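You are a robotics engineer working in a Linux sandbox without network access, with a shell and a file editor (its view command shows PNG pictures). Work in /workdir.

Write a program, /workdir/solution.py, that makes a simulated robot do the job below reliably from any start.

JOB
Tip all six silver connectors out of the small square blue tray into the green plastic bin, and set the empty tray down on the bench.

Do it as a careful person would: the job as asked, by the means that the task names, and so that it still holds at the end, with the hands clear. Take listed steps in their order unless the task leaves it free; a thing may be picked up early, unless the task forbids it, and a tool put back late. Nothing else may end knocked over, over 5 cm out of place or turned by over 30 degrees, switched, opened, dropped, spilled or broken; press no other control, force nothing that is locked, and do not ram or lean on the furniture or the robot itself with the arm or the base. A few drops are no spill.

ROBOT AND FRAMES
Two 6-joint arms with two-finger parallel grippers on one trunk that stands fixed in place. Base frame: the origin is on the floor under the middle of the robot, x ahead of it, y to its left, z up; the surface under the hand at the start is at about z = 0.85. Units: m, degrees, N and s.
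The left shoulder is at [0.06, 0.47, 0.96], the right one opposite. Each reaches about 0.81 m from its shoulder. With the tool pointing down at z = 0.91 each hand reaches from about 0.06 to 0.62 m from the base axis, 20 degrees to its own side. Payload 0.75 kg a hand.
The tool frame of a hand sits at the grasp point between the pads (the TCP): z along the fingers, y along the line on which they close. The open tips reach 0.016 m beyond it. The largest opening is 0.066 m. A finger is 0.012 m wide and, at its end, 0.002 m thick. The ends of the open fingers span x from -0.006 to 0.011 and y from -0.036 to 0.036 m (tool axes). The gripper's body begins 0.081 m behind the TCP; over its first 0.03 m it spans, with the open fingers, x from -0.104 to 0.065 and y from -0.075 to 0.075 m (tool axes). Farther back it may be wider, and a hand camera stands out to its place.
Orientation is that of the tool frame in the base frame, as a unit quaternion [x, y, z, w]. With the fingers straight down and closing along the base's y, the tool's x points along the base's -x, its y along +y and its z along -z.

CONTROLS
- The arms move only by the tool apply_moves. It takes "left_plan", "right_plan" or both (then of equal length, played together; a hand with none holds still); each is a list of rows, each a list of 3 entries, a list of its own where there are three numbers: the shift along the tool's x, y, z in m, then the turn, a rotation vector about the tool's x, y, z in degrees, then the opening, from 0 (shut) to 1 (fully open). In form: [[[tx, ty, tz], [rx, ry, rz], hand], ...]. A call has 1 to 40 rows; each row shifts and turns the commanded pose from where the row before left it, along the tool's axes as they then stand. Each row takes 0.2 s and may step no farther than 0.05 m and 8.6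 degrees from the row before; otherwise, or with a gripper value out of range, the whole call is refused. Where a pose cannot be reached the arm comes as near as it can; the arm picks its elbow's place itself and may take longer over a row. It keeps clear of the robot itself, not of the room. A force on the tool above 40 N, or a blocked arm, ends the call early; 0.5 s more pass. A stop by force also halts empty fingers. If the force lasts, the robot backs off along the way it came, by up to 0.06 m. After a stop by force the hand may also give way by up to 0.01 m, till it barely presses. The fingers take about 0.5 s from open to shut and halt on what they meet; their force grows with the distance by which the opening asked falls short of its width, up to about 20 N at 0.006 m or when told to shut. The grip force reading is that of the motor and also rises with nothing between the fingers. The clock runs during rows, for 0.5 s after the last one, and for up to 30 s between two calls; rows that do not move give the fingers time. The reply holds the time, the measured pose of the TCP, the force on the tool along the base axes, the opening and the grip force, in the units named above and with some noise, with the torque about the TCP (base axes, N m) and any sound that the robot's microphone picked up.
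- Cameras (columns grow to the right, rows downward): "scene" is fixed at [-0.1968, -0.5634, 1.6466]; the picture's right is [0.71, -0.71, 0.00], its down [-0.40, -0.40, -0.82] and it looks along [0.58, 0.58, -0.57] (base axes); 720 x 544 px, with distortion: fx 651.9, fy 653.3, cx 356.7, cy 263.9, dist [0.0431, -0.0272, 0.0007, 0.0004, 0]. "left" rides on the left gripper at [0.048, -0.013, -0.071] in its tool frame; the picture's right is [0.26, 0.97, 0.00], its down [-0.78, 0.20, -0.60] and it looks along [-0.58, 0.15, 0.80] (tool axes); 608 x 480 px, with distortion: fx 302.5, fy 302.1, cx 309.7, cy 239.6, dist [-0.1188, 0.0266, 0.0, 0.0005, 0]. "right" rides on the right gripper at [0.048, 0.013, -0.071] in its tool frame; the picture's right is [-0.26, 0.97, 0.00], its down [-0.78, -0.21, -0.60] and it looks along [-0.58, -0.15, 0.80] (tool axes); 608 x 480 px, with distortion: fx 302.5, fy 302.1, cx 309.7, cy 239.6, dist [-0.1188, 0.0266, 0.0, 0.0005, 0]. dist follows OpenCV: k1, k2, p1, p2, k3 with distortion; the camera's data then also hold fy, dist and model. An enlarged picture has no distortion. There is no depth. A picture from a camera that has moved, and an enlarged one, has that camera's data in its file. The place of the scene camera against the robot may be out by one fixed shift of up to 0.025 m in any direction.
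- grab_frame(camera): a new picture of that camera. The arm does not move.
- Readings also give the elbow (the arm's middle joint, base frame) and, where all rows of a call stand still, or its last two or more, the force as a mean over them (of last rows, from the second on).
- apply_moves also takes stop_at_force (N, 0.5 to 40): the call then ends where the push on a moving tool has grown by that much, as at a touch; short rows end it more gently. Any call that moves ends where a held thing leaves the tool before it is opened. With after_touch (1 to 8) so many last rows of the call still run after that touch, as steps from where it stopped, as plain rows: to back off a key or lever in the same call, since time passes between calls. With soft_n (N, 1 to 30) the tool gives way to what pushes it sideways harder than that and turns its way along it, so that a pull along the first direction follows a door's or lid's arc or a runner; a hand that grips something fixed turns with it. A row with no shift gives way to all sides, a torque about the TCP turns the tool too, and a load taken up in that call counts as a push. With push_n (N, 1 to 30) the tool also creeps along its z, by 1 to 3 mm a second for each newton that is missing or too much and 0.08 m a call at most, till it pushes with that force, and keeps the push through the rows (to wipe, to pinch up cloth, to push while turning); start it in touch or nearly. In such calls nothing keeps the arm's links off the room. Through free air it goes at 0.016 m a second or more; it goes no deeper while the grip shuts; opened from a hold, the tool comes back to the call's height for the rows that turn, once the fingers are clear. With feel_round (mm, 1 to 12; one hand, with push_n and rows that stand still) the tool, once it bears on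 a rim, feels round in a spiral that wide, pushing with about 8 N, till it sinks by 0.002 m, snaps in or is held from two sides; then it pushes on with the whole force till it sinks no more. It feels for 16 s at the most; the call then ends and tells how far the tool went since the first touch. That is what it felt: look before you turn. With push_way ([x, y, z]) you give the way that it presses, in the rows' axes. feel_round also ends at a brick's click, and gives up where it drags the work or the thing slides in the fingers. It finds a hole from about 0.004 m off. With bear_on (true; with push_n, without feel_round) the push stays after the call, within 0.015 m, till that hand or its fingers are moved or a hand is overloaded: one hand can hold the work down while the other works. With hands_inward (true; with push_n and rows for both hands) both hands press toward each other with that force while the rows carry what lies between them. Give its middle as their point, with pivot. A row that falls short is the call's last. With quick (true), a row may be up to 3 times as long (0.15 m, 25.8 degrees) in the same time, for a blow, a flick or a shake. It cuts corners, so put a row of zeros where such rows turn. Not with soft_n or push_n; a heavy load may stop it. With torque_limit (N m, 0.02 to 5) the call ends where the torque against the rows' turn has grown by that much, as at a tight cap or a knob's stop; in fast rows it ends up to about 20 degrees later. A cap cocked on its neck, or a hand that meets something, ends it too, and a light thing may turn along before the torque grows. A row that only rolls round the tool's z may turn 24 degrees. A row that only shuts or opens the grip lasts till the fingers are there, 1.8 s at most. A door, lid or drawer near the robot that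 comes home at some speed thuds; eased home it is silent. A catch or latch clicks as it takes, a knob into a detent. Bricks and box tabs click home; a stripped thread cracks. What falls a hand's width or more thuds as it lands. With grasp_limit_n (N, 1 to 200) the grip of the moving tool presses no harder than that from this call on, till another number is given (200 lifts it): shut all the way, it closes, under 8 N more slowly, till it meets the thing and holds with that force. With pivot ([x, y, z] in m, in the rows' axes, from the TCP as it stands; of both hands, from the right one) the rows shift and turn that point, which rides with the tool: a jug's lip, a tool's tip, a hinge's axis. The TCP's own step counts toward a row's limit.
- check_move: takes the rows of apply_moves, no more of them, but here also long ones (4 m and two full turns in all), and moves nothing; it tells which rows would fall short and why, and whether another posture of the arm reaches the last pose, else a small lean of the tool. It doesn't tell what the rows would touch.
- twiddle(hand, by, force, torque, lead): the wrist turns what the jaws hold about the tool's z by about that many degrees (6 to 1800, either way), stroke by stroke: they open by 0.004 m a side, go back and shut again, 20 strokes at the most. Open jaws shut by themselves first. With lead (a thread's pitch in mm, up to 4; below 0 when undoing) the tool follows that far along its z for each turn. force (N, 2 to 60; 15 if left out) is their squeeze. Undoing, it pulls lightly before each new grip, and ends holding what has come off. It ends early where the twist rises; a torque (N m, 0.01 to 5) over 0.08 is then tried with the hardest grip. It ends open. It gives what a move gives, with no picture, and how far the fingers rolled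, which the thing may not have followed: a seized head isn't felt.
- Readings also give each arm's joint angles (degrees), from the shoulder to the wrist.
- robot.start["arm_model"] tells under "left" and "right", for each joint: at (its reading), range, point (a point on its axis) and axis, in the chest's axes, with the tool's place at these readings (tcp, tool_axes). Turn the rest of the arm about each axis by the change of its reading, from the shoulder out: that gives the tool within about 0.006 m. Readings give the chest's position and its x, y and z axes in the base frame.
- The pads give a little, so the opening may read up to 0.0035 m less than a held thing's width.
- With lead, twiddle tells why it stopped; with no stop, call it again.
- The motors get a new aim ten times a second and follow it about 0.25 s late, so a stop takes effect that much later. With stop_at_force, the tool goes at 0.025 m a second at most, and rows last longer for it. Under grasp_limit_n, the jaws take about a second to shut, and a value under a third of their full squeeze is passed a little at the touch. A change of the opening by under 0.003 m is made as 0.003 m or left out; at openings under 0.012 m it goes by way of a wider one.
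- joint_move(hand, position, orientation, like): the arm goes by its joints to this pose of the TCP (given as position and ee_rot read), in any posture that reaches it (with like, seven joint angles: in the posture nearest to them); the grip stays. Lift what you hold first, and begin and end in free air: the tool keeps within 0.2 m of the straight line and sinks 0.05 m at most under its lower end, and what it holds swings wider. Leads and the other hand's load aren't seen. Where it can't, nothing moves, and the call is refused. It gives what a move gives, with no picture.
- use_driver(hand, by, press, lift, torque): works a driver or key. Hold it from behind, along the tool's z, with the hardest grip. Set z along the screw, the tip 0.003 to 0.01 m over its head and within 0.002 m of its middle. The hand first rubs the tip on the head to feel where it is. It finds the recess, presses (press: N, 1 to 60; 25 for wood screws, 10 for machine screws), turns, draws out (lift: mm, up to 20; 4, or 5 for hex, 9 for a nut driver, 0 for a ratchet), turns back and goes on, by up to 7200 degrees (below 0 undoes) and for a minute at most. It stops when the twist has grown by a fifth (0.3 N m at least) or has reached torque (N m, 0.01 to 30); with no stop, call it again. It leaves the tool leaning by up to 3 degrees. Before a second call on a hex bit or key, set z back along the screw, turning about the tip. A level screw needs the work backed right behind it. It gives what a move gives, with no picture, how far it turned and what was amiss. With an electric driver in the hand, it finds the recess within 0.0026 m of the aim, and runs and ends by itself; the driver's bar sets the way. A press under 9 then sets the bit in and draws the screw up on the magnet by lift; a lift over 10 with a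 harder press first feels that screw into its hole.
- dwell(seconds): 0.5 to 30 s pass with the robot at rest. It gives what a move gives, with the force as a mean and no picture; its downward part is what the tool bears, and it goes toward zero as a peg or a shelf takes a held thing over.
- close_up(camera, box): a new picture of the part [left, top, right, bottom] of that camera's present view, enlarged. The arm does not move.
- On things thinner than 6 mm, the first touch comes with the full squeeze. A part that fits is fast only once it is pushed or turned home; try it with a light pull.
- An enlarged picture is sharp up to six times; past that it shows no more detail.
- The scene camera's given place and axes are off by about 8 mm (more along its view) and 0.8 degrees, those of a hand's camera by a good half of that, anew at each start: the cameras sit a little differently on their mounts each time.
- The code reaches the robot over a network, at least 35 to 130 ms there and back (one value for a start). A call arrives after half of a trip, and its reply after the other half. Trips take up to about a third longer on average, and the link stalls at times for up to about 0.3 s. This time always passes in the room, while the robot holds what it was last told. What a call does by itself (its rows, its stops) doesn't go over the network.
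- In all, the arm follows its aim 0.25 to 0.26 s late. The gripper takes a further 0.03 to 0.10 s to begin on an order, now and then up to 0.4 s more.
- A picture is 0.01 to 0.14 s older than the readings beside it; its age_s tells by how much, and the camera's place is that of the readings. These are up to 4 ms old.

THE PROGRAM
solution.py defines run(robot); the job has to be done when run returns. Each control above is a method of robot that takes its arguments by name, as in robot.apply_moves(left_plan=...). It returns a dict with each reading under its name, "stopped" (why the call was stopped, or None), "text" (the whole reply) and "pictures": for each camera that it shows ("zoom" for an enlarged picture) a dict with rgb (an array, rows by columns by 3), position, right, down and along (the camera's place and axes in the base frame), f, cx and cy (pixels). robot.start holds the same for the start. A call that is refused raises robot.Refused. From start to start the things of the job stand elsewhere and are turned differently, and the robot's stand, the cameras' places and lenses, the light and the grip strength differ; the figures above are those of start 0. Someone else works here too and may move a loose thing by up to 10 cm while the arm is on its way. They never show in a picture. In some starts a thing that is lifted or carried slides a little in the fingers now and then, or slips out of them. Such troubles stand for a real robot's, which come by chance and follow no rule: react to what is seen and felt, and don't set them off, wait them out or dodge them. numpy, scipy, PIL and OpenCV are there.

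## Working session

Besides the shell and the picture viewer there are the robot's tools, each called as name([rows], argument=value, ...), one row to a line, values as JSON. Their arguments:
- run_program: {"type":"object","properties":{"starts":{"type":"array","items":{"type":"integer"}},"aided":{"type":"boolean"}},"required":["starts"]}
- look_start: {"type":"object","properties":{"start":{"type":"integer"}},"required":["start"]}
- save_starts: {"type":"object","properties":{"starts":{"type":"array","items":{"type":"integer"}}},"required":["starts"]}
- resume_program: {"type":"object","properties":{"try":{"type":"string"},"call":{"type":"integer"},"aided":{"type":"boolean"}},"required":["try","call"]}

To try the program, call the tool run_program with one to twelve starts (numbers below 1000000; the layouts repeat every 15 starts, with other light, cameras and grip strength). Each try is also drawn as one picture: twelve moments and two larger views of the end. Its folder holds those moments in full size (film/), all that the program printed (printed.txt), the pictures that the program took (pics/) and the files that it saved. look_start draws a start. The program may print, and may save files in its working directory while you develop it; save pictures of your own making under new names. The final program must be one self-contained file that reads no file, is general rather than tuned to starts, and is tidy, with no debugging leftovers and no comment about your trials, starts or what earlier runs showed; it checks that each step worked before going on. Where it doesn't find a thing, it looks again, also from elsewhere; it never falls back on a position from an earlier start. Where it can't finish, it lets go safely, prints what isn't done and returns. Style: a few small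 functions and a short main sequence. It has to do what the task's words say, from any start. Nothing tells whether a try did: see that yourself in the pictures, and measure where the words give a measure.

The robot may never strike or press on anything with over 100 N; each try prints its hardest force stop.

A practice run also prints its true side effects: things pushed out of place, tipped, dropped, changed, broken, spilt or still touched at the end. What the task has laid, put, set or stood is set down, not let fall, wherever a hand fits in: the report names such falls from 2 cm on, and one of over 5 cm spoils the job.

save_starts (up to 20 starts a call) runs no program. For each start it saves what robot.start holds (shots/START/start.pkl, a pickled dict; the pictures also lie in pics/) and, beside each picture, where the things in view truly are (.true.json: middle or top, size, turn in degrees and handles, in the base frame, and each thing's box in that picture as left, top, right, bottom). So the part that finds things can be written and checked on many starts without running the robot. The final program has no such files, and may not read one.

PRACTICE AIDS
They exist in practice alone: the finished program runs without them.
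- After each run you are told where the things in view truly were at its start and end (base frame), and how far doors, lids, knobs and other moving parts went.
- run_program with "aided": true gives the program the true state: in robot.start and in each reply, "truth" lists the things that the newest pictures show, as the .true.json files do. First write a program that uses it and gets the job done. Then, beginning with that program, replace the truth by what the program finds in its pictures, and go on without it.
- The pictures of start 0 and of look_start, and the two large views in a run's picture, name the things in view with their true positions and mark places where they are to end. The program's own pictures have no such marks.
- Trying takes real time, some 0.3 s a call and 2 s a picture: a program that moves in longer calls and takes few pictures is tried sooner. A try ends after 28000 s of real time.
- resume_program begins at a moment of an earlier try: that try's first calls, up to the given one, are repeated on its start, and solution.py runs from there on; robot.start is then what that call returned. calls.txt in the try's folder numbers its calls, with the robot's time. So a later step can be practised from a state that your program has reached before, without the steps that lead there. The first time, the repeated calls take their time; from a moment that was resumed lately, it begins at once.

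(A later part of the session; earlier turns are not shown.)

run_program(starts=[900000,910006,920012,930003,940009,950015,960006,970012,980019,990013])

```text
start 900000: the program ran to its end; ended at 67 s after 40 calls; force stops 0; side effects: none; picture: runs/033_start900000/film.png
truly, at the start (base frame, m): screws tray middle [0.35, -0.1, 0.858], turned -180.0 degrees; returns bin middle [0.295, 0.132, 0.905], turned -40.0 degrees; camera connector middle [0.375, -0.078, 0.867], turned -180.0 degrees; camera connector middle [0.35, -0.078, 0.867], turned -180.0 degrees; camera connector middle [0.325, -0.078, 0.867], turned -180.0 degrees; camera connector middle [0.375, -0.122, 0.867], turned -180.0 degrees; camera connector middle [0.35, -0.122, 0.867], turned -180.0 degrees; camera connector middle [0.325, -0.122, 0.867], turned -180.0 degrees; charger box middle [0.515, 0.445, 0.91], turned -86.0 degrees; solid state drive box middle [0.507, -0.405, 0.861], turned 0.0 degrees; hub box middle [0.515, -0.565, 0.865], turned -90.0 degrees; mouse box middle [0.52, 0.595, 0.875], turned 0.0 degrees; battery box middle [0.515, 0.335, 0.877], turned -96.0 degrees; scan station power switch middle [0.593, -0.415, 0.892], turned to 50.0 degrees (shut 0.0, open 50.0); label printer power switch middle [0.636, 0.497, 0.901], turned to 50.0 degrees (shut 0.0, open 50.0); stock terminal 0 key middle [0.631, -0.559, 0.883], slid to -0.0 (shut 0.0, open 0.004)
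truly, at the end (base frame, m): screws tray middle [0.353, -0.096, 0.858], turned -180.0 degrees; returns bin middle [0.294, 0.132, 0.905], turned -41.0 degrees; camera connector middle [0.279, 0.128, 0.86], turned 179.0 degrees; camera connector middle [0.288, 0.05, 0.86], turned 179.0 degrees; camera connector middle [0.195, 0.117, 0.86], turned -154.0 degrees; camera connector middle [0.304, 0.234, 0.86], turned -138.0 degrees; camera connector middle [0.343, 0.114, 0.86], turned -117.0 degrees; camera connector middle [0.281, 0.103, 0.86], turned -72.0 degrees; charger box middle [0.515, 0.445, 0.91], turned -86.0 degrees; solid state drive box middle [0.507, -0.405, 0.861], turned 0.0 degrees; hub box middle [0.515, -0.565, 0.865], turned -90.0 degrees; battery box middle [0.515, 0.335, 0.877], turned -96.0 degrees; mouse box middle [0.52, 0.595, 0.875], turned 0.0 degrees; scan station power switch middle [0.593, -0.415, 0.892], turned to 50.0 degrees (shut 0.0, open 50.0); label printer power switch middle [0.636, 0.497, 0.901], turned to 50.0 degrees (shut 0.0, open 50.0); stock terminal 0 key middle [0.631, -0.559, 0.883], slid to -0.0 (shut 0.0, open 0.004)
truly, parts that move: scan station power switch turns from 0 (shut) to 50 (open) degrees: 50 at the start, 50 to 50 on the way, 50 at the end; label printer power switch turns from 0 (shut) to 50 (open) degrees: 50 at the start, 50 to 50 on the way, 50 at the end; stock terminal 0 key slides from 0 (shut) to 4 (open) mm: -0 at the start, -0 to -0 on the way, -0 at the end; stock terminal 1 key slides from 0 (shut) to 4 (open) mm: -0 at the start, -0 to -0 on the way, -0 at the end; order carton first long flap turns from 0 (shut) to 105 (open) degrees: 100.6 at the start, 100.6 to 100.6 on the way, 100.6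 at the end; order carton second end flap turns from 0 (shut) to 105 (open) degrees: 109.5 at the start, 109.5 to 109.5 on the way, 109.5 at the end; parcel scale power switch turns from 0 (shut) to 50 (open) degrees: 50 at the start, 50 to 50 on the way, 50 at the end; parcel scale tare key slides from 0 (shut) to 4 (open) mm: -0 at the start, -0 to -0 on the way, -0 at the end
Done

start 910006: the program ran to its end; ended at 68 s after 42 calls; force stops 0; side effects: none; picture: runs/033_start910006/film.png
truly, at the start (base frame, m): screws tray middle [0.35, -0.05, 0.858], turned -180.0 degrees; returns bin middle [0.293, 0.222, 0.905], turned 144.0 degrees; camera connector middle [0.375, -0.028, 0.867], turned -180.0 degrees; camera connector middle [0.35, -0.028, 0.867], turned -180.0 degrees; camera connector middle [0.325, -0.028, 0.867], turned -180.0 degrees; camera connector middle [0.375, -0.072, 0.867], turned -180.0 degrees; camera connector middle [0.35, -0.072, 0.867], turned -180.0 degrees; camera connector middle [0.325, -0.072, 0.867], turned -180.0 degrees; hub box middle [0.515, -0.515, 0.865], turned -90.0 degrees; solid state drive box middle [0.507, -0.355, 0.861], turned 0.0 degrees; adapter box middle [0.515, 0.075, 0.899], turned 0.0 degrees; scan station power switch middle [0.593, -0.365, 0.892], turned to 50.0 degrees (shut 0.0, open 50.0); packed stamp middle [0.485, -0.715, 0.883], turned -90.0 degrees; memory stick box middle [0.508, 0.275, 0.858], turned 0.0 degrees; order carton first long flap middle [0.637, 0.06, 1.007], turned to 100.6 degrees (shut 0.0, open 105.0); stock terminal 0 key middle [0.631, -0.509, 0.883], slid to -0.0 (shut 0.0, open 0.004)
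truly, at the end (base frame, m): screws tray middle [0.352, -0.048, 0.858], turned 180.0 degrees; returns bin middle [0.293, 0.222, 0.905], turned 144.0 degrees; camera connector middle [0.252, 0.284, 0.86], turned -20.0 degrees; camera connector middle [0.281, 0.25, 0.86], turned 49.0 degrees; camera connector middle [0.275, 0.151, 0.86], turned 36.0 degrees; camera connector middle [0.197, 0.199, 0.86], turned 45.0 degrees; camera connector middle [0.294, 0.157, 0.86], turned 39.0 degrees; camera connector middle [0.271, 0.208, 0.867], turned -49.0 degrees; hub box middle [0.515, -0.515, 0.865], turned -90.0 degrees; solid state drive box middle [0.507, -0.355, 0.861], turned 0.0 degrees; scan station power switch middle [0.593, -0.365, 0.892], turned to 50.0 degrees (shut 0.0, open 50.0); adapter box middle [0.515, 0.075, 0.899], turned 0.0 degrees; packed stamp middle [0.485, -0.715, 0.883], turned -90.0 degrees; memory stick box middle [0.508, 0.275, 0.858], turned 0.0 degrees; stock terminal 0 key middle [0.631, -0.509, 0.883], slid to -0.0 (shut 0.0, open 0.004); order carton first long flap middle [0.637, 0.06, 1.007], turned to 100.6 degrees (shut 0.0, open 105.0)
truly, parts that move: scan station power switch turns from 0 (shut) to 50 (open) degrees: 50 at the start, 50 to 50 on the way, 50 at the end; order carton first long flap turns from 0 (shut) to 105 (open) degrees: 100.6 at the start, 100.6 to 100.6 on the way, 100.6 at the end; stock terminal 0 key slides from 0 (shut) to 4 (open) mm: -0 at the start, -0 to -0 on the way, -0 at the end; hand scanner scan key slides from 0 (shut) to 4 (open) mm: -0 at the start, -0 to -0 on the way, -0 at the end; stock terminal 1 key slides from 0 (shut) to 4 (open) mm: -0 at the start, -0 to -0 on the way, -0 at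 the end; stock terminal 2 key slides from 0 (shut) to 4 (open) mm: -0 at the start, -0 to -0 on the way, -0 at the end; order carton second end flap turns from 0 (shut) to 105 (open) degrees: 109.5 at the start, 109.5 to 109.5 on the way, 109.5 at the end; parcel scale power switch turns from 0 (shut) to 50 (open) degrees: 50 at the start, 50 to 50 on the way, 50 at the end
Done

start 920012: the program ran to its end; ended at 65 s after 40 calls; force stops 0; side effects: none; picture: runs/033_start920012/film.png
truly, at the start (base frame, m): screws tray middle [0.4, -0.15, 0.858], turned -180.0 degrees; returns bin middle [0.39, 0.14, 0.905], turned -20.0 degrees; camera connector middle [0.425, -0.128, 0.867], turned -180.0 degrees; camera connector middle [0.4, -0.128, 0.867], turned -180.0 degrees; camera connector middle [0.375, -0.128, 0.867], turned -180.0 degrees; camera connector middle [0.425, -0.172, 0.867], turned -180.0 degrees; camera connector middle [0.4, -0.172, 0.867], turned -180.0 degrees; camera connector middle [0.375, -0.172, 0.867], turned -180.0 degrees; charger box middle [0.565, 0.395, 0.91], turned -86.0 degrees; solid state drive box middle [0.557, -0.455, 0.861], turned 0.0 degrees; mouse box middle [0.57, 0.545, 0.875], turned 0.0 degrees; hub box middle [0.565, -0.615, 0.865], turned -90.0 degrees; battery box middle [0.565, 0.285, 0.877], turned -96.0 degrees; scan station power switch middle [0.643, -0.465, 0.892], turned to 50.0 degrees (shut 0.0, open 50.0)
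truly, at the end (base frame, m): screws tray middle [0.402, -0.147, 0.858], turned -179.0 degrees; returns bin middle [0.39, 0.14, 0.905], turned -20.0 degrees; camera connector middle [0.466, 0.166, 0.86], turned -163.0 degrees; camera connector middle [0.361, 0.191, 0.86], turned 128.0 degrees; camera connector middle [0.405, 0.097, 0.86], turned 50.0 degrees; camera connector middle [0.355, 0.157, 0.86], turned -127.0 degrees; camera connector middle [0.328, 0.102, 0.86], turned -112.0 degrees; camera connector middle [0.324, 0.177, 0.867], turned 110.0 degrees; charger box middle [0.565, 0.395, 0.91], turned -86.0 degrees; solid state drive box middle [0.557, -0.455, 0.861], turned 0.0 degrees; mouse box middle [0.57, 0.545, 0.875], turned 0.0 degrees; hub box middle [0.565, -0.615, 0.865], turned -90.0 degrees; battery box middle [0.565, 0.285, 0.877], turned -96.0 degrees; scan station power switch middle [0.643, -0.465, 0.892], turned to 50.0 degrees (shut 0.0, open 50.0)
truly, parts that move: scan station power switch turns from 0 (shut) to 50 (open) degrees: 50 at the start, 50 to 50 on the way, 50 at the end; parcel scale power switch turns from 0 (shut) to 50 (open) degrees: 50 at the start, 50 to 50 on the way, 50 at the end; order carton first long flap turns from 0 (shut) to 105 (open) degrees: 100.6 at the start, 100.6 to 100.6 on the way, 100.6 at the end; order carton second end flap turns from 0 (shut) to 105 (open) degrees: 109.5 at the start, 109.5 to 109.5 on the way, 109.5 at the end; parcel scale tare key slides from 0 (shut) to 4 (open) mm: -0 at the start, -0 to -0 on the way, -0 at the end; order carton first end flap turns from 0 (shut) to 105 (open) degrees: 109.6 at the start, 109.6 to 109.6 on the way, 109.6 at the end
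Done

start 930003: the program ran to its end; ended at 85 s after 55 calls; force stops 0; side effects: none; picture: runs/033_start930003/film.png
truly, at the start (base frame, m): screws tray middle [0.4, -0.05, 0.858], turned -180.0 degrees; returns bin middle [0.398, 0.166, 0.905], turned 179.0 degrees; camera connector middle [0.425, -0.028, 0.867], turned -180.0 degrees; camera connector middle [0.4, -0.028, 0.867], turned -180.0 degrees; camera connector middle [0.375, -0.028, 0.867], turned -180.0 degrees; camera connector middle [0.425, -0.072, 0.867], turned -180.0 degrees; camera connector middle [0.4, -0.072, 0.867], turned -180.0 degrees; camera connector middle [0.375, -0.072, 0.867], turned -180.0 degrees; charger box middle [0.565, 0.495, 0.91], turned -86.0 degrees; battery box middle [0.565, 0.385, 0.877], turned -96.0 degrees; hub box middle [0.565, -0.515, 0.865], turned -90.0 degrees; solid state drive box middle [0.557, -0.355, 0.861], turned 0.0 degrees; mouse box middle [0.57, 0.645, 0.875], turned 0.0 degrees; packed stamp middle [0.535, -0.715, 0.883], turned -90.0 degrees; memory stick box middle [0.558, 0.275, 0.858], turned 0.0 degrees; scan station power switch middle [0.643, -0.365, 0.892], turned to 50.0 degrees (shut 0.0, open 50.0)
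truly, at the end (base frame, m): screws tray middle [0.398, -0.062, 0.858], turned -179.0 degrees; returns bin middle [0.399, 0.166, 0.905], turned 179.0 degrees; camera connector middle [0.441, 0.122, 0.86], turned 27.0 degrees; camera connector middle [0.337, 0.256, 0.86], turned 126.0 degrees; camera connector middle [0.392, 0.114, 0.86], turned 102.0 degrees; camera connector middle [0.333, 0.189, 0.86], turned -79.0 degrees; camera connector middle [0.434, 0.185, 0.86], turned -9.0 degrees; camera connector middle [0.362, 0.107, 0.86], turned -167.0 degrees; charger box middle [0.565, 0.495, 0.91], turned -86.0 degrees; hub box middle [0.565, -0.515, 0.865], turned -90.0 degrees; battery box middle [0.565, 0.385, 0.877], turned -96.0 degrees; solid state drive box middle [0.557, -0.355, 0.861], turned 0.0 degrees; mouse box middle [0.57, 0.645, 0.875], turned 0.0 degrees; memory stick box middle [0.558, 0.275, 0.858], turned 0.0 degrees; scan station power switch middle [0.643, -0.365, 0.892], turned to 50.0 degrees (shut 0.0, open 50.0)
truly, parts that move: scan station power switch turns from 0 (shut) to 50 (open) degrees: 50 at the start, 50 to 50 on the way, 50 at the end; order carton first long flap turns from 0 (shut) to 105 (open) degrees: 100.6 at the start, 100.6 to 100.6 on the way, 100.6 at the end; parcel scale power switch turns from 0 (shut) to 50 (open) degrees: 50 at the start, 50 to 50 on the way, 50 at the end; parcel scale tare key slides from 0 (shut) to 4 (open) mm: -0 at the start, -0 to -0 on the way, -0 at the end; order carton second end flap turns from 0 (shut) to 105 (open) degrees: 109.5 at the start, 109.5 to 109.5 on the way, 109.5 at the end; order carton first end flap turns from 0 (shut) to 105 (open) degrees: 109.6 at the start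, 109.6 to 109.6 on the way, 109.6 at the end
Trying again: stopped in row 7 (right hand): the held thing left the tool; the commanded pose is now the measured one
Done

start 940009: the program ran to its end; ended at 438 s after 293 calls; force stops 0; side effects: none; picture: runs/033_start940009/film.png
truly, at the start (base frame, m): screws tray middle [0.55, -0.25, 0.858], turned -180.0 degrees; returns bin middle [0.483, 0.092, 0.905], turned 89.0 degrees; camera connector middle [0.575, -0.228, 0.867], turned -180.0 degrees; camera connector middle [0.55, -0.228, 0.867], turned -180.0 degrees; camera connector middle [0.525, -0.228, 0.867], turned -180.0 degrees; camera connector middle [0.575, -0.272, 0.867], turned -180.0 degrees; camera connector middle [0.55, -0.272, 0.867], turned -180.0 degrees; camera connector middle [0.525, -0.272, 0.867], turned -180.0 degrees
truly, at the end (base frame, m): screws tray middle [0.556, -0.25, 0.858], turned -172.0 degrees; returns bin middle [0.483, 0.092, 0.905], turned 89.0 degrees; camera connector middle [0.518, 0.054, 0.86], turned -105.0 degrees; camera connector middle [0.447, 0.158, 0.86], turned 12.0 degrees; camera connector middle [0.485, 0.04, 0.86], turned 127.0 degrees; camera connector middle [0.482, 0.123, 0.86], turned -179.0 degrees; camera connector middle [0.471, 0.167, 0.86], turned -103.0 degrees; camera connector middle [0.429, 0.104, 0.86], turned 65.0 degrees
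truly, parts that move: order carton first long flap turns from 0 (shut) to 105 (open) degrees: 100.6 at the start, 100.6 to 100.6 on the way, 100.6 at the end; order carton second end flap turns from 0 (shut) to 105 (open) degrees: 109.5 at the start, 109.5 to 109.5 on the way, 109.5 at the end; scan station power switch turns from 0 (shut) to 50 (open) degrees: 50 at the start, 50 to 50 on the way, 50 at the end; stock terminal 1 key slides from 0 (shut) to 4 (open) mm: -0 at the start, -0 to -0 on the way, -0 at the end; stock terminal 0 key slides from 0 (shut) to 4 (open) mm: -0 at the start, -0 to -0 on the way, -0 at the end; stock terminal 2 key slides from 0 (shut) to 4 (open) mm: -0 at the start, -0 to -0 on the way, -0 at the end; stock terminal 4 key slides from 0 (shut) to 4 (open) mm: -0 at the start, -0 to -0 on the way, -0 at the end; parcel scale power switch turns from 0 (shut) to 50 (open) degrees: 50 at the start, 50 to 50 on the way, 50 at the end
Trying again: stopped in row 10 (right hand): the held thing left the tool; the commanded pose is now the measured one
Trying again: stopped in row 10 (right hand): the held thing left the tool; the commanded pose is now the measured one
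Trying again: stopped in row 9 (right hand): the held thing left the tool; the commanded pose is now the measured one
Trying again: the tray is no longer where it was
Trying again: the tray is no longer where it was
Trying again: the tray is no longer where it was
Done

start 950015: the program ran to its end; ended at 66 s after 40 calls; force stops 0; side effects: none; picture: runs/033_start950015/film.png
truly, at the start (base frame, m): screws tray middle [0.4, -0.1, 0.858], turned -180.0 degrees; returns bin middle [0.362, 0.12, 0.905], turned 7.0 degrees; camera connector middle [0.425, -0.078, 0.867], turned -180.0 degrees; camera connector middle [0.4, -0.078, 0.867], turned -180.0 degrees; camera connector middle [0.375, -0.078, 0.867], turned -180.0 degrees; camera connector middle [0.425, -0.122, 0.867], turned -180.0 degrees; camera connector middle [0.4, -0.122, 0.867], turned -180.0 degrees; camera connector middle [0.375, -0.122, 0.867], turned -180.0 degrees; charger box middle [0.565, 0.445, 0.91], turned -86.0 degrees; solid state drive box middle [0.557, -0.405, 0.861], turned 0.0 degrees; hub box middle [0.565, -0.565, 0.865], turned -90.0 degrees; battery box middle [0.565, 0.335, 0.877], turned -96.0 degrees; mouse box middle [0.57, 0.595, 0.875], turned 0.0 degrees; scan station power switch middle [0.643, -0.415, 0.892], turned to 50.0 degrees (shut 0.0, open 50.0)
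truly, at the end (base frame, m): screws tray middle [0.405, -0.097, 0.858], turned -179.0 degrees; returns bin middle [0.362, 0.12, 0.905], turned 7.0 degrees; camera connector middle [0.337, 0.058, 0.86], turned 150.0 degrees; camera connector middle [0.4, 0.081, 0.86], turned -80.0 degrees; camera connector middle [0.442, 0.054, 0.86], turned 159.0 degrees; camera connector middle [0.329, 0.181, 0.86], turned -134.0 degrees; camera connector middle [0.318, 0.133, 0.86], turned 98.0 degrees; camera connector middle [0.32, 0.097, 0.86], turned 112.0 degrees; charger box middle [0.565, 0.445, 0.91], turned -86.0 degrees; solid state drive box middle [0.557, -0.405, 0.861], turned 0.0 degrees; battery box middle [0.565, 0.335, 0.877], turned -96.0 degrees; hub box middle [0.565, -0.565, 0.865], turned -90.0 degrees; mouse box middle [0.57, 0.595, 0.875], turned 0.0 degrees; scan station power switch middle [0.643, -0.415, 0.892], turned to 50.0 degrees (shut 0.0, open 50.0)
truly, parts that move: scan station power switch turns from 0 (shut) to 50 (open) degrees: 50 at the start, 50 to 50 on the way, 50 at the end; parcel scale power switch turns from 0 (shut) to 50 (open) degrees: 50 at the start, 50 to 50 on the way, 50 at the end; order carton first long flap turns from 0 (shut) to 105 (open) degrees: 100.6 at the start, 100.6 to 100.6 on the way, 100.6 at the end; order carton second end flap turns from 0 (shut) to 105 (open) degrees: 109.5 at the start, 109.5 to 109.5 on the way, 109.5 at the end; parcel scale tare key slides from 0 (shut) to 4 (open) mm: -0 at the start, -0 to -0 on the way, -0 at the end; order carton first end flap turns from 0 (shut) to 105 (open) degrees: 109.6 at the start, 109.6 to 109.6 on the way, 109.6 at the end
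Done

start 960006: the program ran to its end; ended at 69 s after 40 calls; force stops 0; side effects: none; picture: runs/033_start960006/film.png
truly, at the start (base frame, m): screws tray middle [0.35, -0.15, 0.858], turned -180.0 degrees; returns bin middle [0.328, 0.168, 0.905], turned -34.0 degrees; camera connector middle [0.375, -0.128, 0.867], turned -180.0 degrees; camera connector middle [0.35, -0.128, 0.867], turned -180.0 degrees; camera connector middle [0.325, -0.128, 0.867], turned -180.0 degrees; camera connector middle [0.375, -0.172, 0.867], turned -180.0 degrees; camera connector middle [0.35, -0.172, 0.867], turned -180.0 degrees; camera connector middle [0.325, -0.172, 0.867], turned -180.0 degrees; charger box middle [0.515, 0.395, 0.91], turned -86.0 degrees; solid state drive box middle [0.507, -0.455, 0.861], turned 0.0 degrees; mouse box middle [0.52, 0.545, 0.875], turned 0.0 degrees; hub box middle [0.515, -0.615, 0.865], turned -90.0 degrees; scan station power switch middle [0.593, -0.465, 0.892], turned to 50.0 degrees (shut 0.0, open 50.0); battery box middle [0.515, 0.285, 0.877], turned -96.0 degrees; label printer power switch middle [0.636, 0.447, 0.901], turned to 50.0 degrees (shut 0.0, open 50.0); label printer return key middle [0.62, 0.57, 0.886], slid to -0.0 (shut 0.0, open 0.004)
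truly, at the end (base frame, m): screws tray middle [0.352, -0.146, 0.858], turned 180.0 degrees; returns bin middle [0.328, 0.168, 0.905], turned -34.0 degrees; camera connector middle [0.43, 0.207, 0.86], turned 78.0 degrees; camera connector middle [0.281, 0.197, 0.86], turned 60.0 degrees; camera connector middle [0.338, 0.107, 0.86], turned 34.0 degrees; camera connector middle [0.368, 0.225, 0.86], turned -66.0 degrees; camera connector middle [0.349, 0.243, 0.86], turned -134.0 degrees; camera connector middle [0.396, 0.156, 0.86], turned 138.0 degrees; charger box middle [0.515, 0.395, 0.91], turned -86.0 degrees; solid state drive box middle [0.507, -0.455, 0.861], turned 0.0 degrees; mouse box middle [0.52, 0.545, 0.875], turned 0.0 degrees; hub box middle [0.515, -0.615, 0.865], turned -90.0 degrees; scan station power switch middle [0.593, -0.465, 0.892], turned to 50.0 degrees (shut 0.0, open 50.0); battery box middle [0.515, 0.285, 0.877], turned -96.0 degrees; memory box middle [0.5, -0.225, 0.859], turned -90.0 degrees; stock terminal 0 key middle [0.631, -0.609, 0.883], slid to -0.0 (shut 0.0, open 0.004)
truly, parts that move: scan station power switch turns from 0 (shut) to 50 (open) degrees: 50 at the start, 50 to 50 on the way, 50 at the end; label printer power switch turns from 0 (shut) to 50 (open) degrees: 50 at the start, 50 to 50 on the way, 50 at the end; label printer return key slides from 0 (shut) to 4 (open) mm: -0 at the start, -0 to -0 on the way, -0 at the end; parcel scale power switch turns from 0 (shut) to 50 (open) degrees: 50 at the start, 50 to 50 on the way, 50 at the end; order carton first long flap turns from 0 (shut) to 105 (open) degrees: 100.6 at the start, 100.6 to 100.6 on the way, 100.6 at the end; order carton second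 end flap turns from 0 (shut) to 105 (open) degrees: 109.5 at the start, 109.5 to 109.5 on the way, 109.5 at the end; parcel scale tare key slides from 0 (shut) to 4 (open) mm: -0 at the start, -0 to -0 on the way, -0 at the end; order carton first end flap turns from 0 (shut) to 105 (open) degrees: 109.6 at the start, 109.6 to 109.6 on the way, 109.6 at the end
Done

start 970012: the program ran to its end; ended at 69 s after 40 calls; force stops 0; side effects: none; picture: runs/033_start970012/film.png
truly, at the start (base frame, m): screws tray middle [0.45, -0.15, 0.858], turned -180.0 degrees; returns bin middle [0.394, 0.077, 0.905], turned 109.0 degrees; camera connector middle [0.475, -0.128, 0.867], turned -180.0 degrees; camera connector middle [0.45, -0.128, 0.867], turned -180.0 degrees; camera connector middle [0.425, -0.128, 0.867], turned -180.0 degrees; camera connector middle [0.475, -0.172, 0.867], turned -180.0 degrees; camera connector middle [0.45, -0.172, 0.867], turned -180.0 degrees; camera connector middle [0.425, -0.172, 0.867], turned -180.0 degrees; charger box middle [0.615, 0.395, 0.91], turned -86.0 degrees; solid state drive box middle [0.607, -0.455, 0.861], turned 0.0 degrees; mouse box middle [0.62, 0.545, 0.875], turned 0.0 degrees
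truly, at the end (base frame, m): screws tray middle [0.454, -0.147, 0.858], turned -179.0 degrees; returns bin middle [0.393, 0.077, 0.905], turned 110.0 degrees; camera connector middle [0.406, 0.138, 0.86], turned -132.0 degrees; camera connector middle [0.298, 0.08, 0.867], turned 131.0 degrees; camera connector middle [0.438, 0.04, 0.867], turned -107.0 degrees; camera connector middle [0.345, 0.109, 0.86], turned 160.0 degrees; camera connector middle [0.304, 0.121, 0.86], turned 87.0 degrees; camera connector middle [0.4, 0.008, 0.86], turned 179.0 degrees; charger box middle [0.615, 0.395, 0.91], turned -86.0 degrees; solid state drive box middle [0.607, -0.455, 0.861], turned 0.0 degrees; mouse box middle [0.62, 0.545, 0.875], turned 0.0 degrees
truly, parts that move: order carton first long flap turns from 0 (shut) to 105 (open) degrees: 100.6 at the start, 100.6 to 100.6 on the way, 100.6 at the end; scan station power switch turns from 0 (shut) to 50 (open) degrees: 50 at the start, 50 to 50 on the way, 50 at the end; order carton second end flap turns from 0 (shut) to 105 (open) degrees: 109.5 at the start, 109.5 to 109.5 on the way, 109.5 at the end; parcel scale power switch turns from 0 (shut) to 50 (open) degrees: 50 at the start, 50 to 50 on the way, 50 at the end; parcel scale tare key slides from 0 (shut) to 4 (open) mm: -0 at the start, -0 to -0 on the way, -0 at the end; order carton first end flap turns from 0 (shut) to 105 (open) degrees: 109.6 at the start, 109.6 to 109.6 on the way, 109.6 at the end
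Done

start 980019: the program ran to its end; ended at 67 s after 40 calls; force stops 0; side effects: none; picture: runs/033_start980019/film.png
truly, at the start (base frame, m): screws tray middle [0.4, -0.1, 0.858], turned -180.0 degrees; returns bin middle [0.377, 0.141, 0.905], turned -7.0 degrees; camera connector middle [0.425, -0.078, 0.867], turned -180.0 degrees; camera connector middle [0.4, -0.078, 0.867], turned -180.0 degrees; camera connector middle [0.375, -0.078, 0.867], turned -180.0 degrees; camera connector middle [0.425, -0.122, 0.867], turned -180.0 degrees; camera connector middle [0.4, -0.122, 0.867], turned -180.0 degrees; camera connector middle [0.375, -0.122, 0.867], turned -180.0 degrees; charger box middle [0.565, 0.445, 0.91], turned -86.0 degrees; solid state drive box middle [0.557, -0.405, 0.861], turned 0.0 degrees; hub box middle [0.565, -0.565, 0.865], turned -90.0 degrees; battery box middle [0.565, 0.335, 0.877], turned -96.0 degrees; mouse box middle [0.57, 0.595, 0.875], turned 0.0 degrees; scan station power switch middle [0.643, -0.415, 0.892], turned to 50.0 degrees (shut 0.0, open 50.0)
truly, at the end (base frame, m): screws tray middle [0.402, -0.095, 0.858], turned -180.0 degrees; returns bin middle [0.377, 0.141, 0.905], turned -7.0 degrees; camera connector middle [0.417, 0.167, 0.86], turned -9.0 degrees; camera connector middle [0.397, 0.109, 0.86], turned -66.0 degrees; camera connector middle [0.37, 0.085, 0.86], turned -176.0 degrees; camera connector middle [0.415, 0.121, 0.86], turned 60.0 degrees; camera connector middle [0.389, 0.053, 0.867], turned 146.0 degrees; camera connector middle [0.433, 0.052, 0.86], turned -28.0 degrees; charger box middle [0.565, 0.445, 0.91], turned -86.0 degrees; solid state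 drive box middle [0.557, -0.405, 0.861], turned 0.0 degrees; hub box middle [0.565, -0.565, 0.865], turned -90.0 degrees; battery box middle [0.565, 0.335, 0.877], turned -96.0 degrees; mouse box middle [0.57, 0.595, 0.875], turned 0.0 degrees; scan station power switch middle [0.643, -0.415, 0.892], turned to 50.0 degrees (shut 0.0, open 50.0)
truly, parts that move: scan station power switch turns from 0 (shut) to 50 (open) degrees: 50 at the start, 50 to 50 on the way, 50 at the end; parcel scale power switch turns from 0 (shut) to 50 (open) degrees: 50 at the start, 50 to 50 on the way, 50 at the end; parcel scale tare key slides from 0 (shut) to 4 (open) mm: -0 at the start, -0 to -0 on the way, -0 at the end; order carton first long flap turns from 0 (shut) to 105 (open) degrees: 100.6 at the start, 100.6 to 100.6 on the way, 100.6 at the end; order carton second end flap turns from 0 (shut) to 105 (open) degrees: 109.5 at the start, 109.5 to 109.5 on the way, 109.5 at the end; order carton first end flap turns from 0 (shut) to 105 (open) degrees: 109.6 at the start, 109.6 to 109.6 on the way, 109.6 at the end
Done

start 990013: the program ran to its end; ended at 68 s after 40 calls; force stops 0; side effects: none; picture: runs/033_start990013/film.png
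truly, at the start (base frame, m): screws tray middle [0.4, -0.1, 0.858], turned -180.0 degrees; returns bin middle [0.335, 0.198, 0.905], turned -170.0 degrees; camera connector middle [0.425, -0.078, 0.867], turned -180.0 degrees; camera connector middle [0.4, -0.078, 0.867], turned -180.0 degrees; camera connector middle [0.375, -0.078, 0.867], turned -180.0 degrees; camera connector middle [0.425, -0.122, 0.867], turned -180.0 degrees; camera connector middle [0.4, -0.122, 0.867], turned -180.0 degrees; camera connector middle [0.375, -0.122, 0.867], turned -180.0 degrees; charger box middle [0.565, 0.445, 0.91], turned -86.0 degrees; solid state drive box middle [0.557, -0.405, 0.861], turned 0.0 degrees; hub box middle [0.565, -0.565, 0.865], turned -90.0 degrees; battery box middle [0.565, 0.335, 0.877], turned -96.0 degrees; mouse box middle [0.57, 0.595, 0.875], turned 0.0 degrees; scan station power switch middle [0.643, -0.415, 0.892], turned to 50.0 degrees (shut 0.0, open 50.0)
truly, at the end (base frame, m): screws tray middle [0.401, -0.097, 0.858], turned -179.0 degrees; returns bin middle [0.334, 0.199, 0.905], turned -171.0 degrees; camera connector middle [0.394, 0.228, 0.86], turned -45.0 degrees; camera connector middle [0.32, 0.274, 0.86], turned 156.0 degrees; camera connector middle [0.343, 0.152, 0.86], turned -61.0 degrees; camera connector middle [0.407, 0.216, 0.865], turned 4.0 degrees; camera connector middle [0.316, 0.11, 0.86], turned 144.0 degrees; camera connector middle [0.289, 0.252, 0.86], turned -28.0 degrees; charger box middle [0.565, 0.445, 0.91], turned -86.0 degrees; solid state drive box middle [0.557, -0.405, 0.861], turned 0.0 degrees; hub box middle [0.565, -0.565, 0.865], turned -90.0 degrees; battery box middle [0.565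, 0.335, 0.877], turned -96.0 degrees; mouse box middle [0.57, 0.595, 0.875], turned 0.0 degrees; scan station power switch middle [0.643, -0.415, 0.892], turned to 50.0 degrees (shut 0.0, open 50.0)
truly, parts that move: scan station power switch turns from 0 (shut) to 50 (open) degrees: 50 at the start, 50 to 50 on the way, 50 at the end; order carton first long flap turns from 0 (shut) to 105 (open) degrees: 100.6 at the start, 100.6 to 100.6 on the way, 100.6 at the end; order carton second end flap turns from 0 (shut) to 105 (open) degrees: 109.5 at the start, 109.5 to 109.5 on the way, 109.5 at the end; parcel scale power switch turns from 0 (shut) to 50 (open) degrees: 50 at the start, 50 to 50 on the way, 50 at the end; parcel scale tare key slides from 0 (shut) to 4 (open) mm: -0 at the start, -0 to -0 on the way, -0 at the end; order carton first end flap turns from 0 (shut) to 105 (open) degrees: 109.6 at the start, 109.6 to 109.6 on the way, 109.6 at the end
Done
```

```bash
cd /workdir; cmp solution.py dev/core.py && echo same; ls runs | tail -20; ls runs/033_start940009; cat runs/033_start940009/printed.txt; ls runs/033_start940009/pics | wc -l
```

```text
same
031_start80018
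031_start9002
032_start200018
032_start310013
032_start420014
032_start530005
032_start640001
032_start750012
032_start80018
032_start860003
033_start900000
033_start910006
033_start920012
033_start930003
033_start940009
033_start950015
033_start960006
033_start970012
033_start980019
033_start990013
calls.txt
film
film.png
pics
printed.txt
solution.py
Trying again: stopped in row 10 (right hand): the held thing left the tool; the commanded pose is now the measured one
Trying again: stopped in row 10 (right hand): the held thing left the tool; the commanded pose is now the measured one
Trying again: stopped in row 9 (right hand): the held thing left the tool; the commanded pose is now the measured one
Trying again: the tray is no longer where it was
Trying again: the tray is no longer where it was
Trying again: the tray is no longer where it was
Done
224
```

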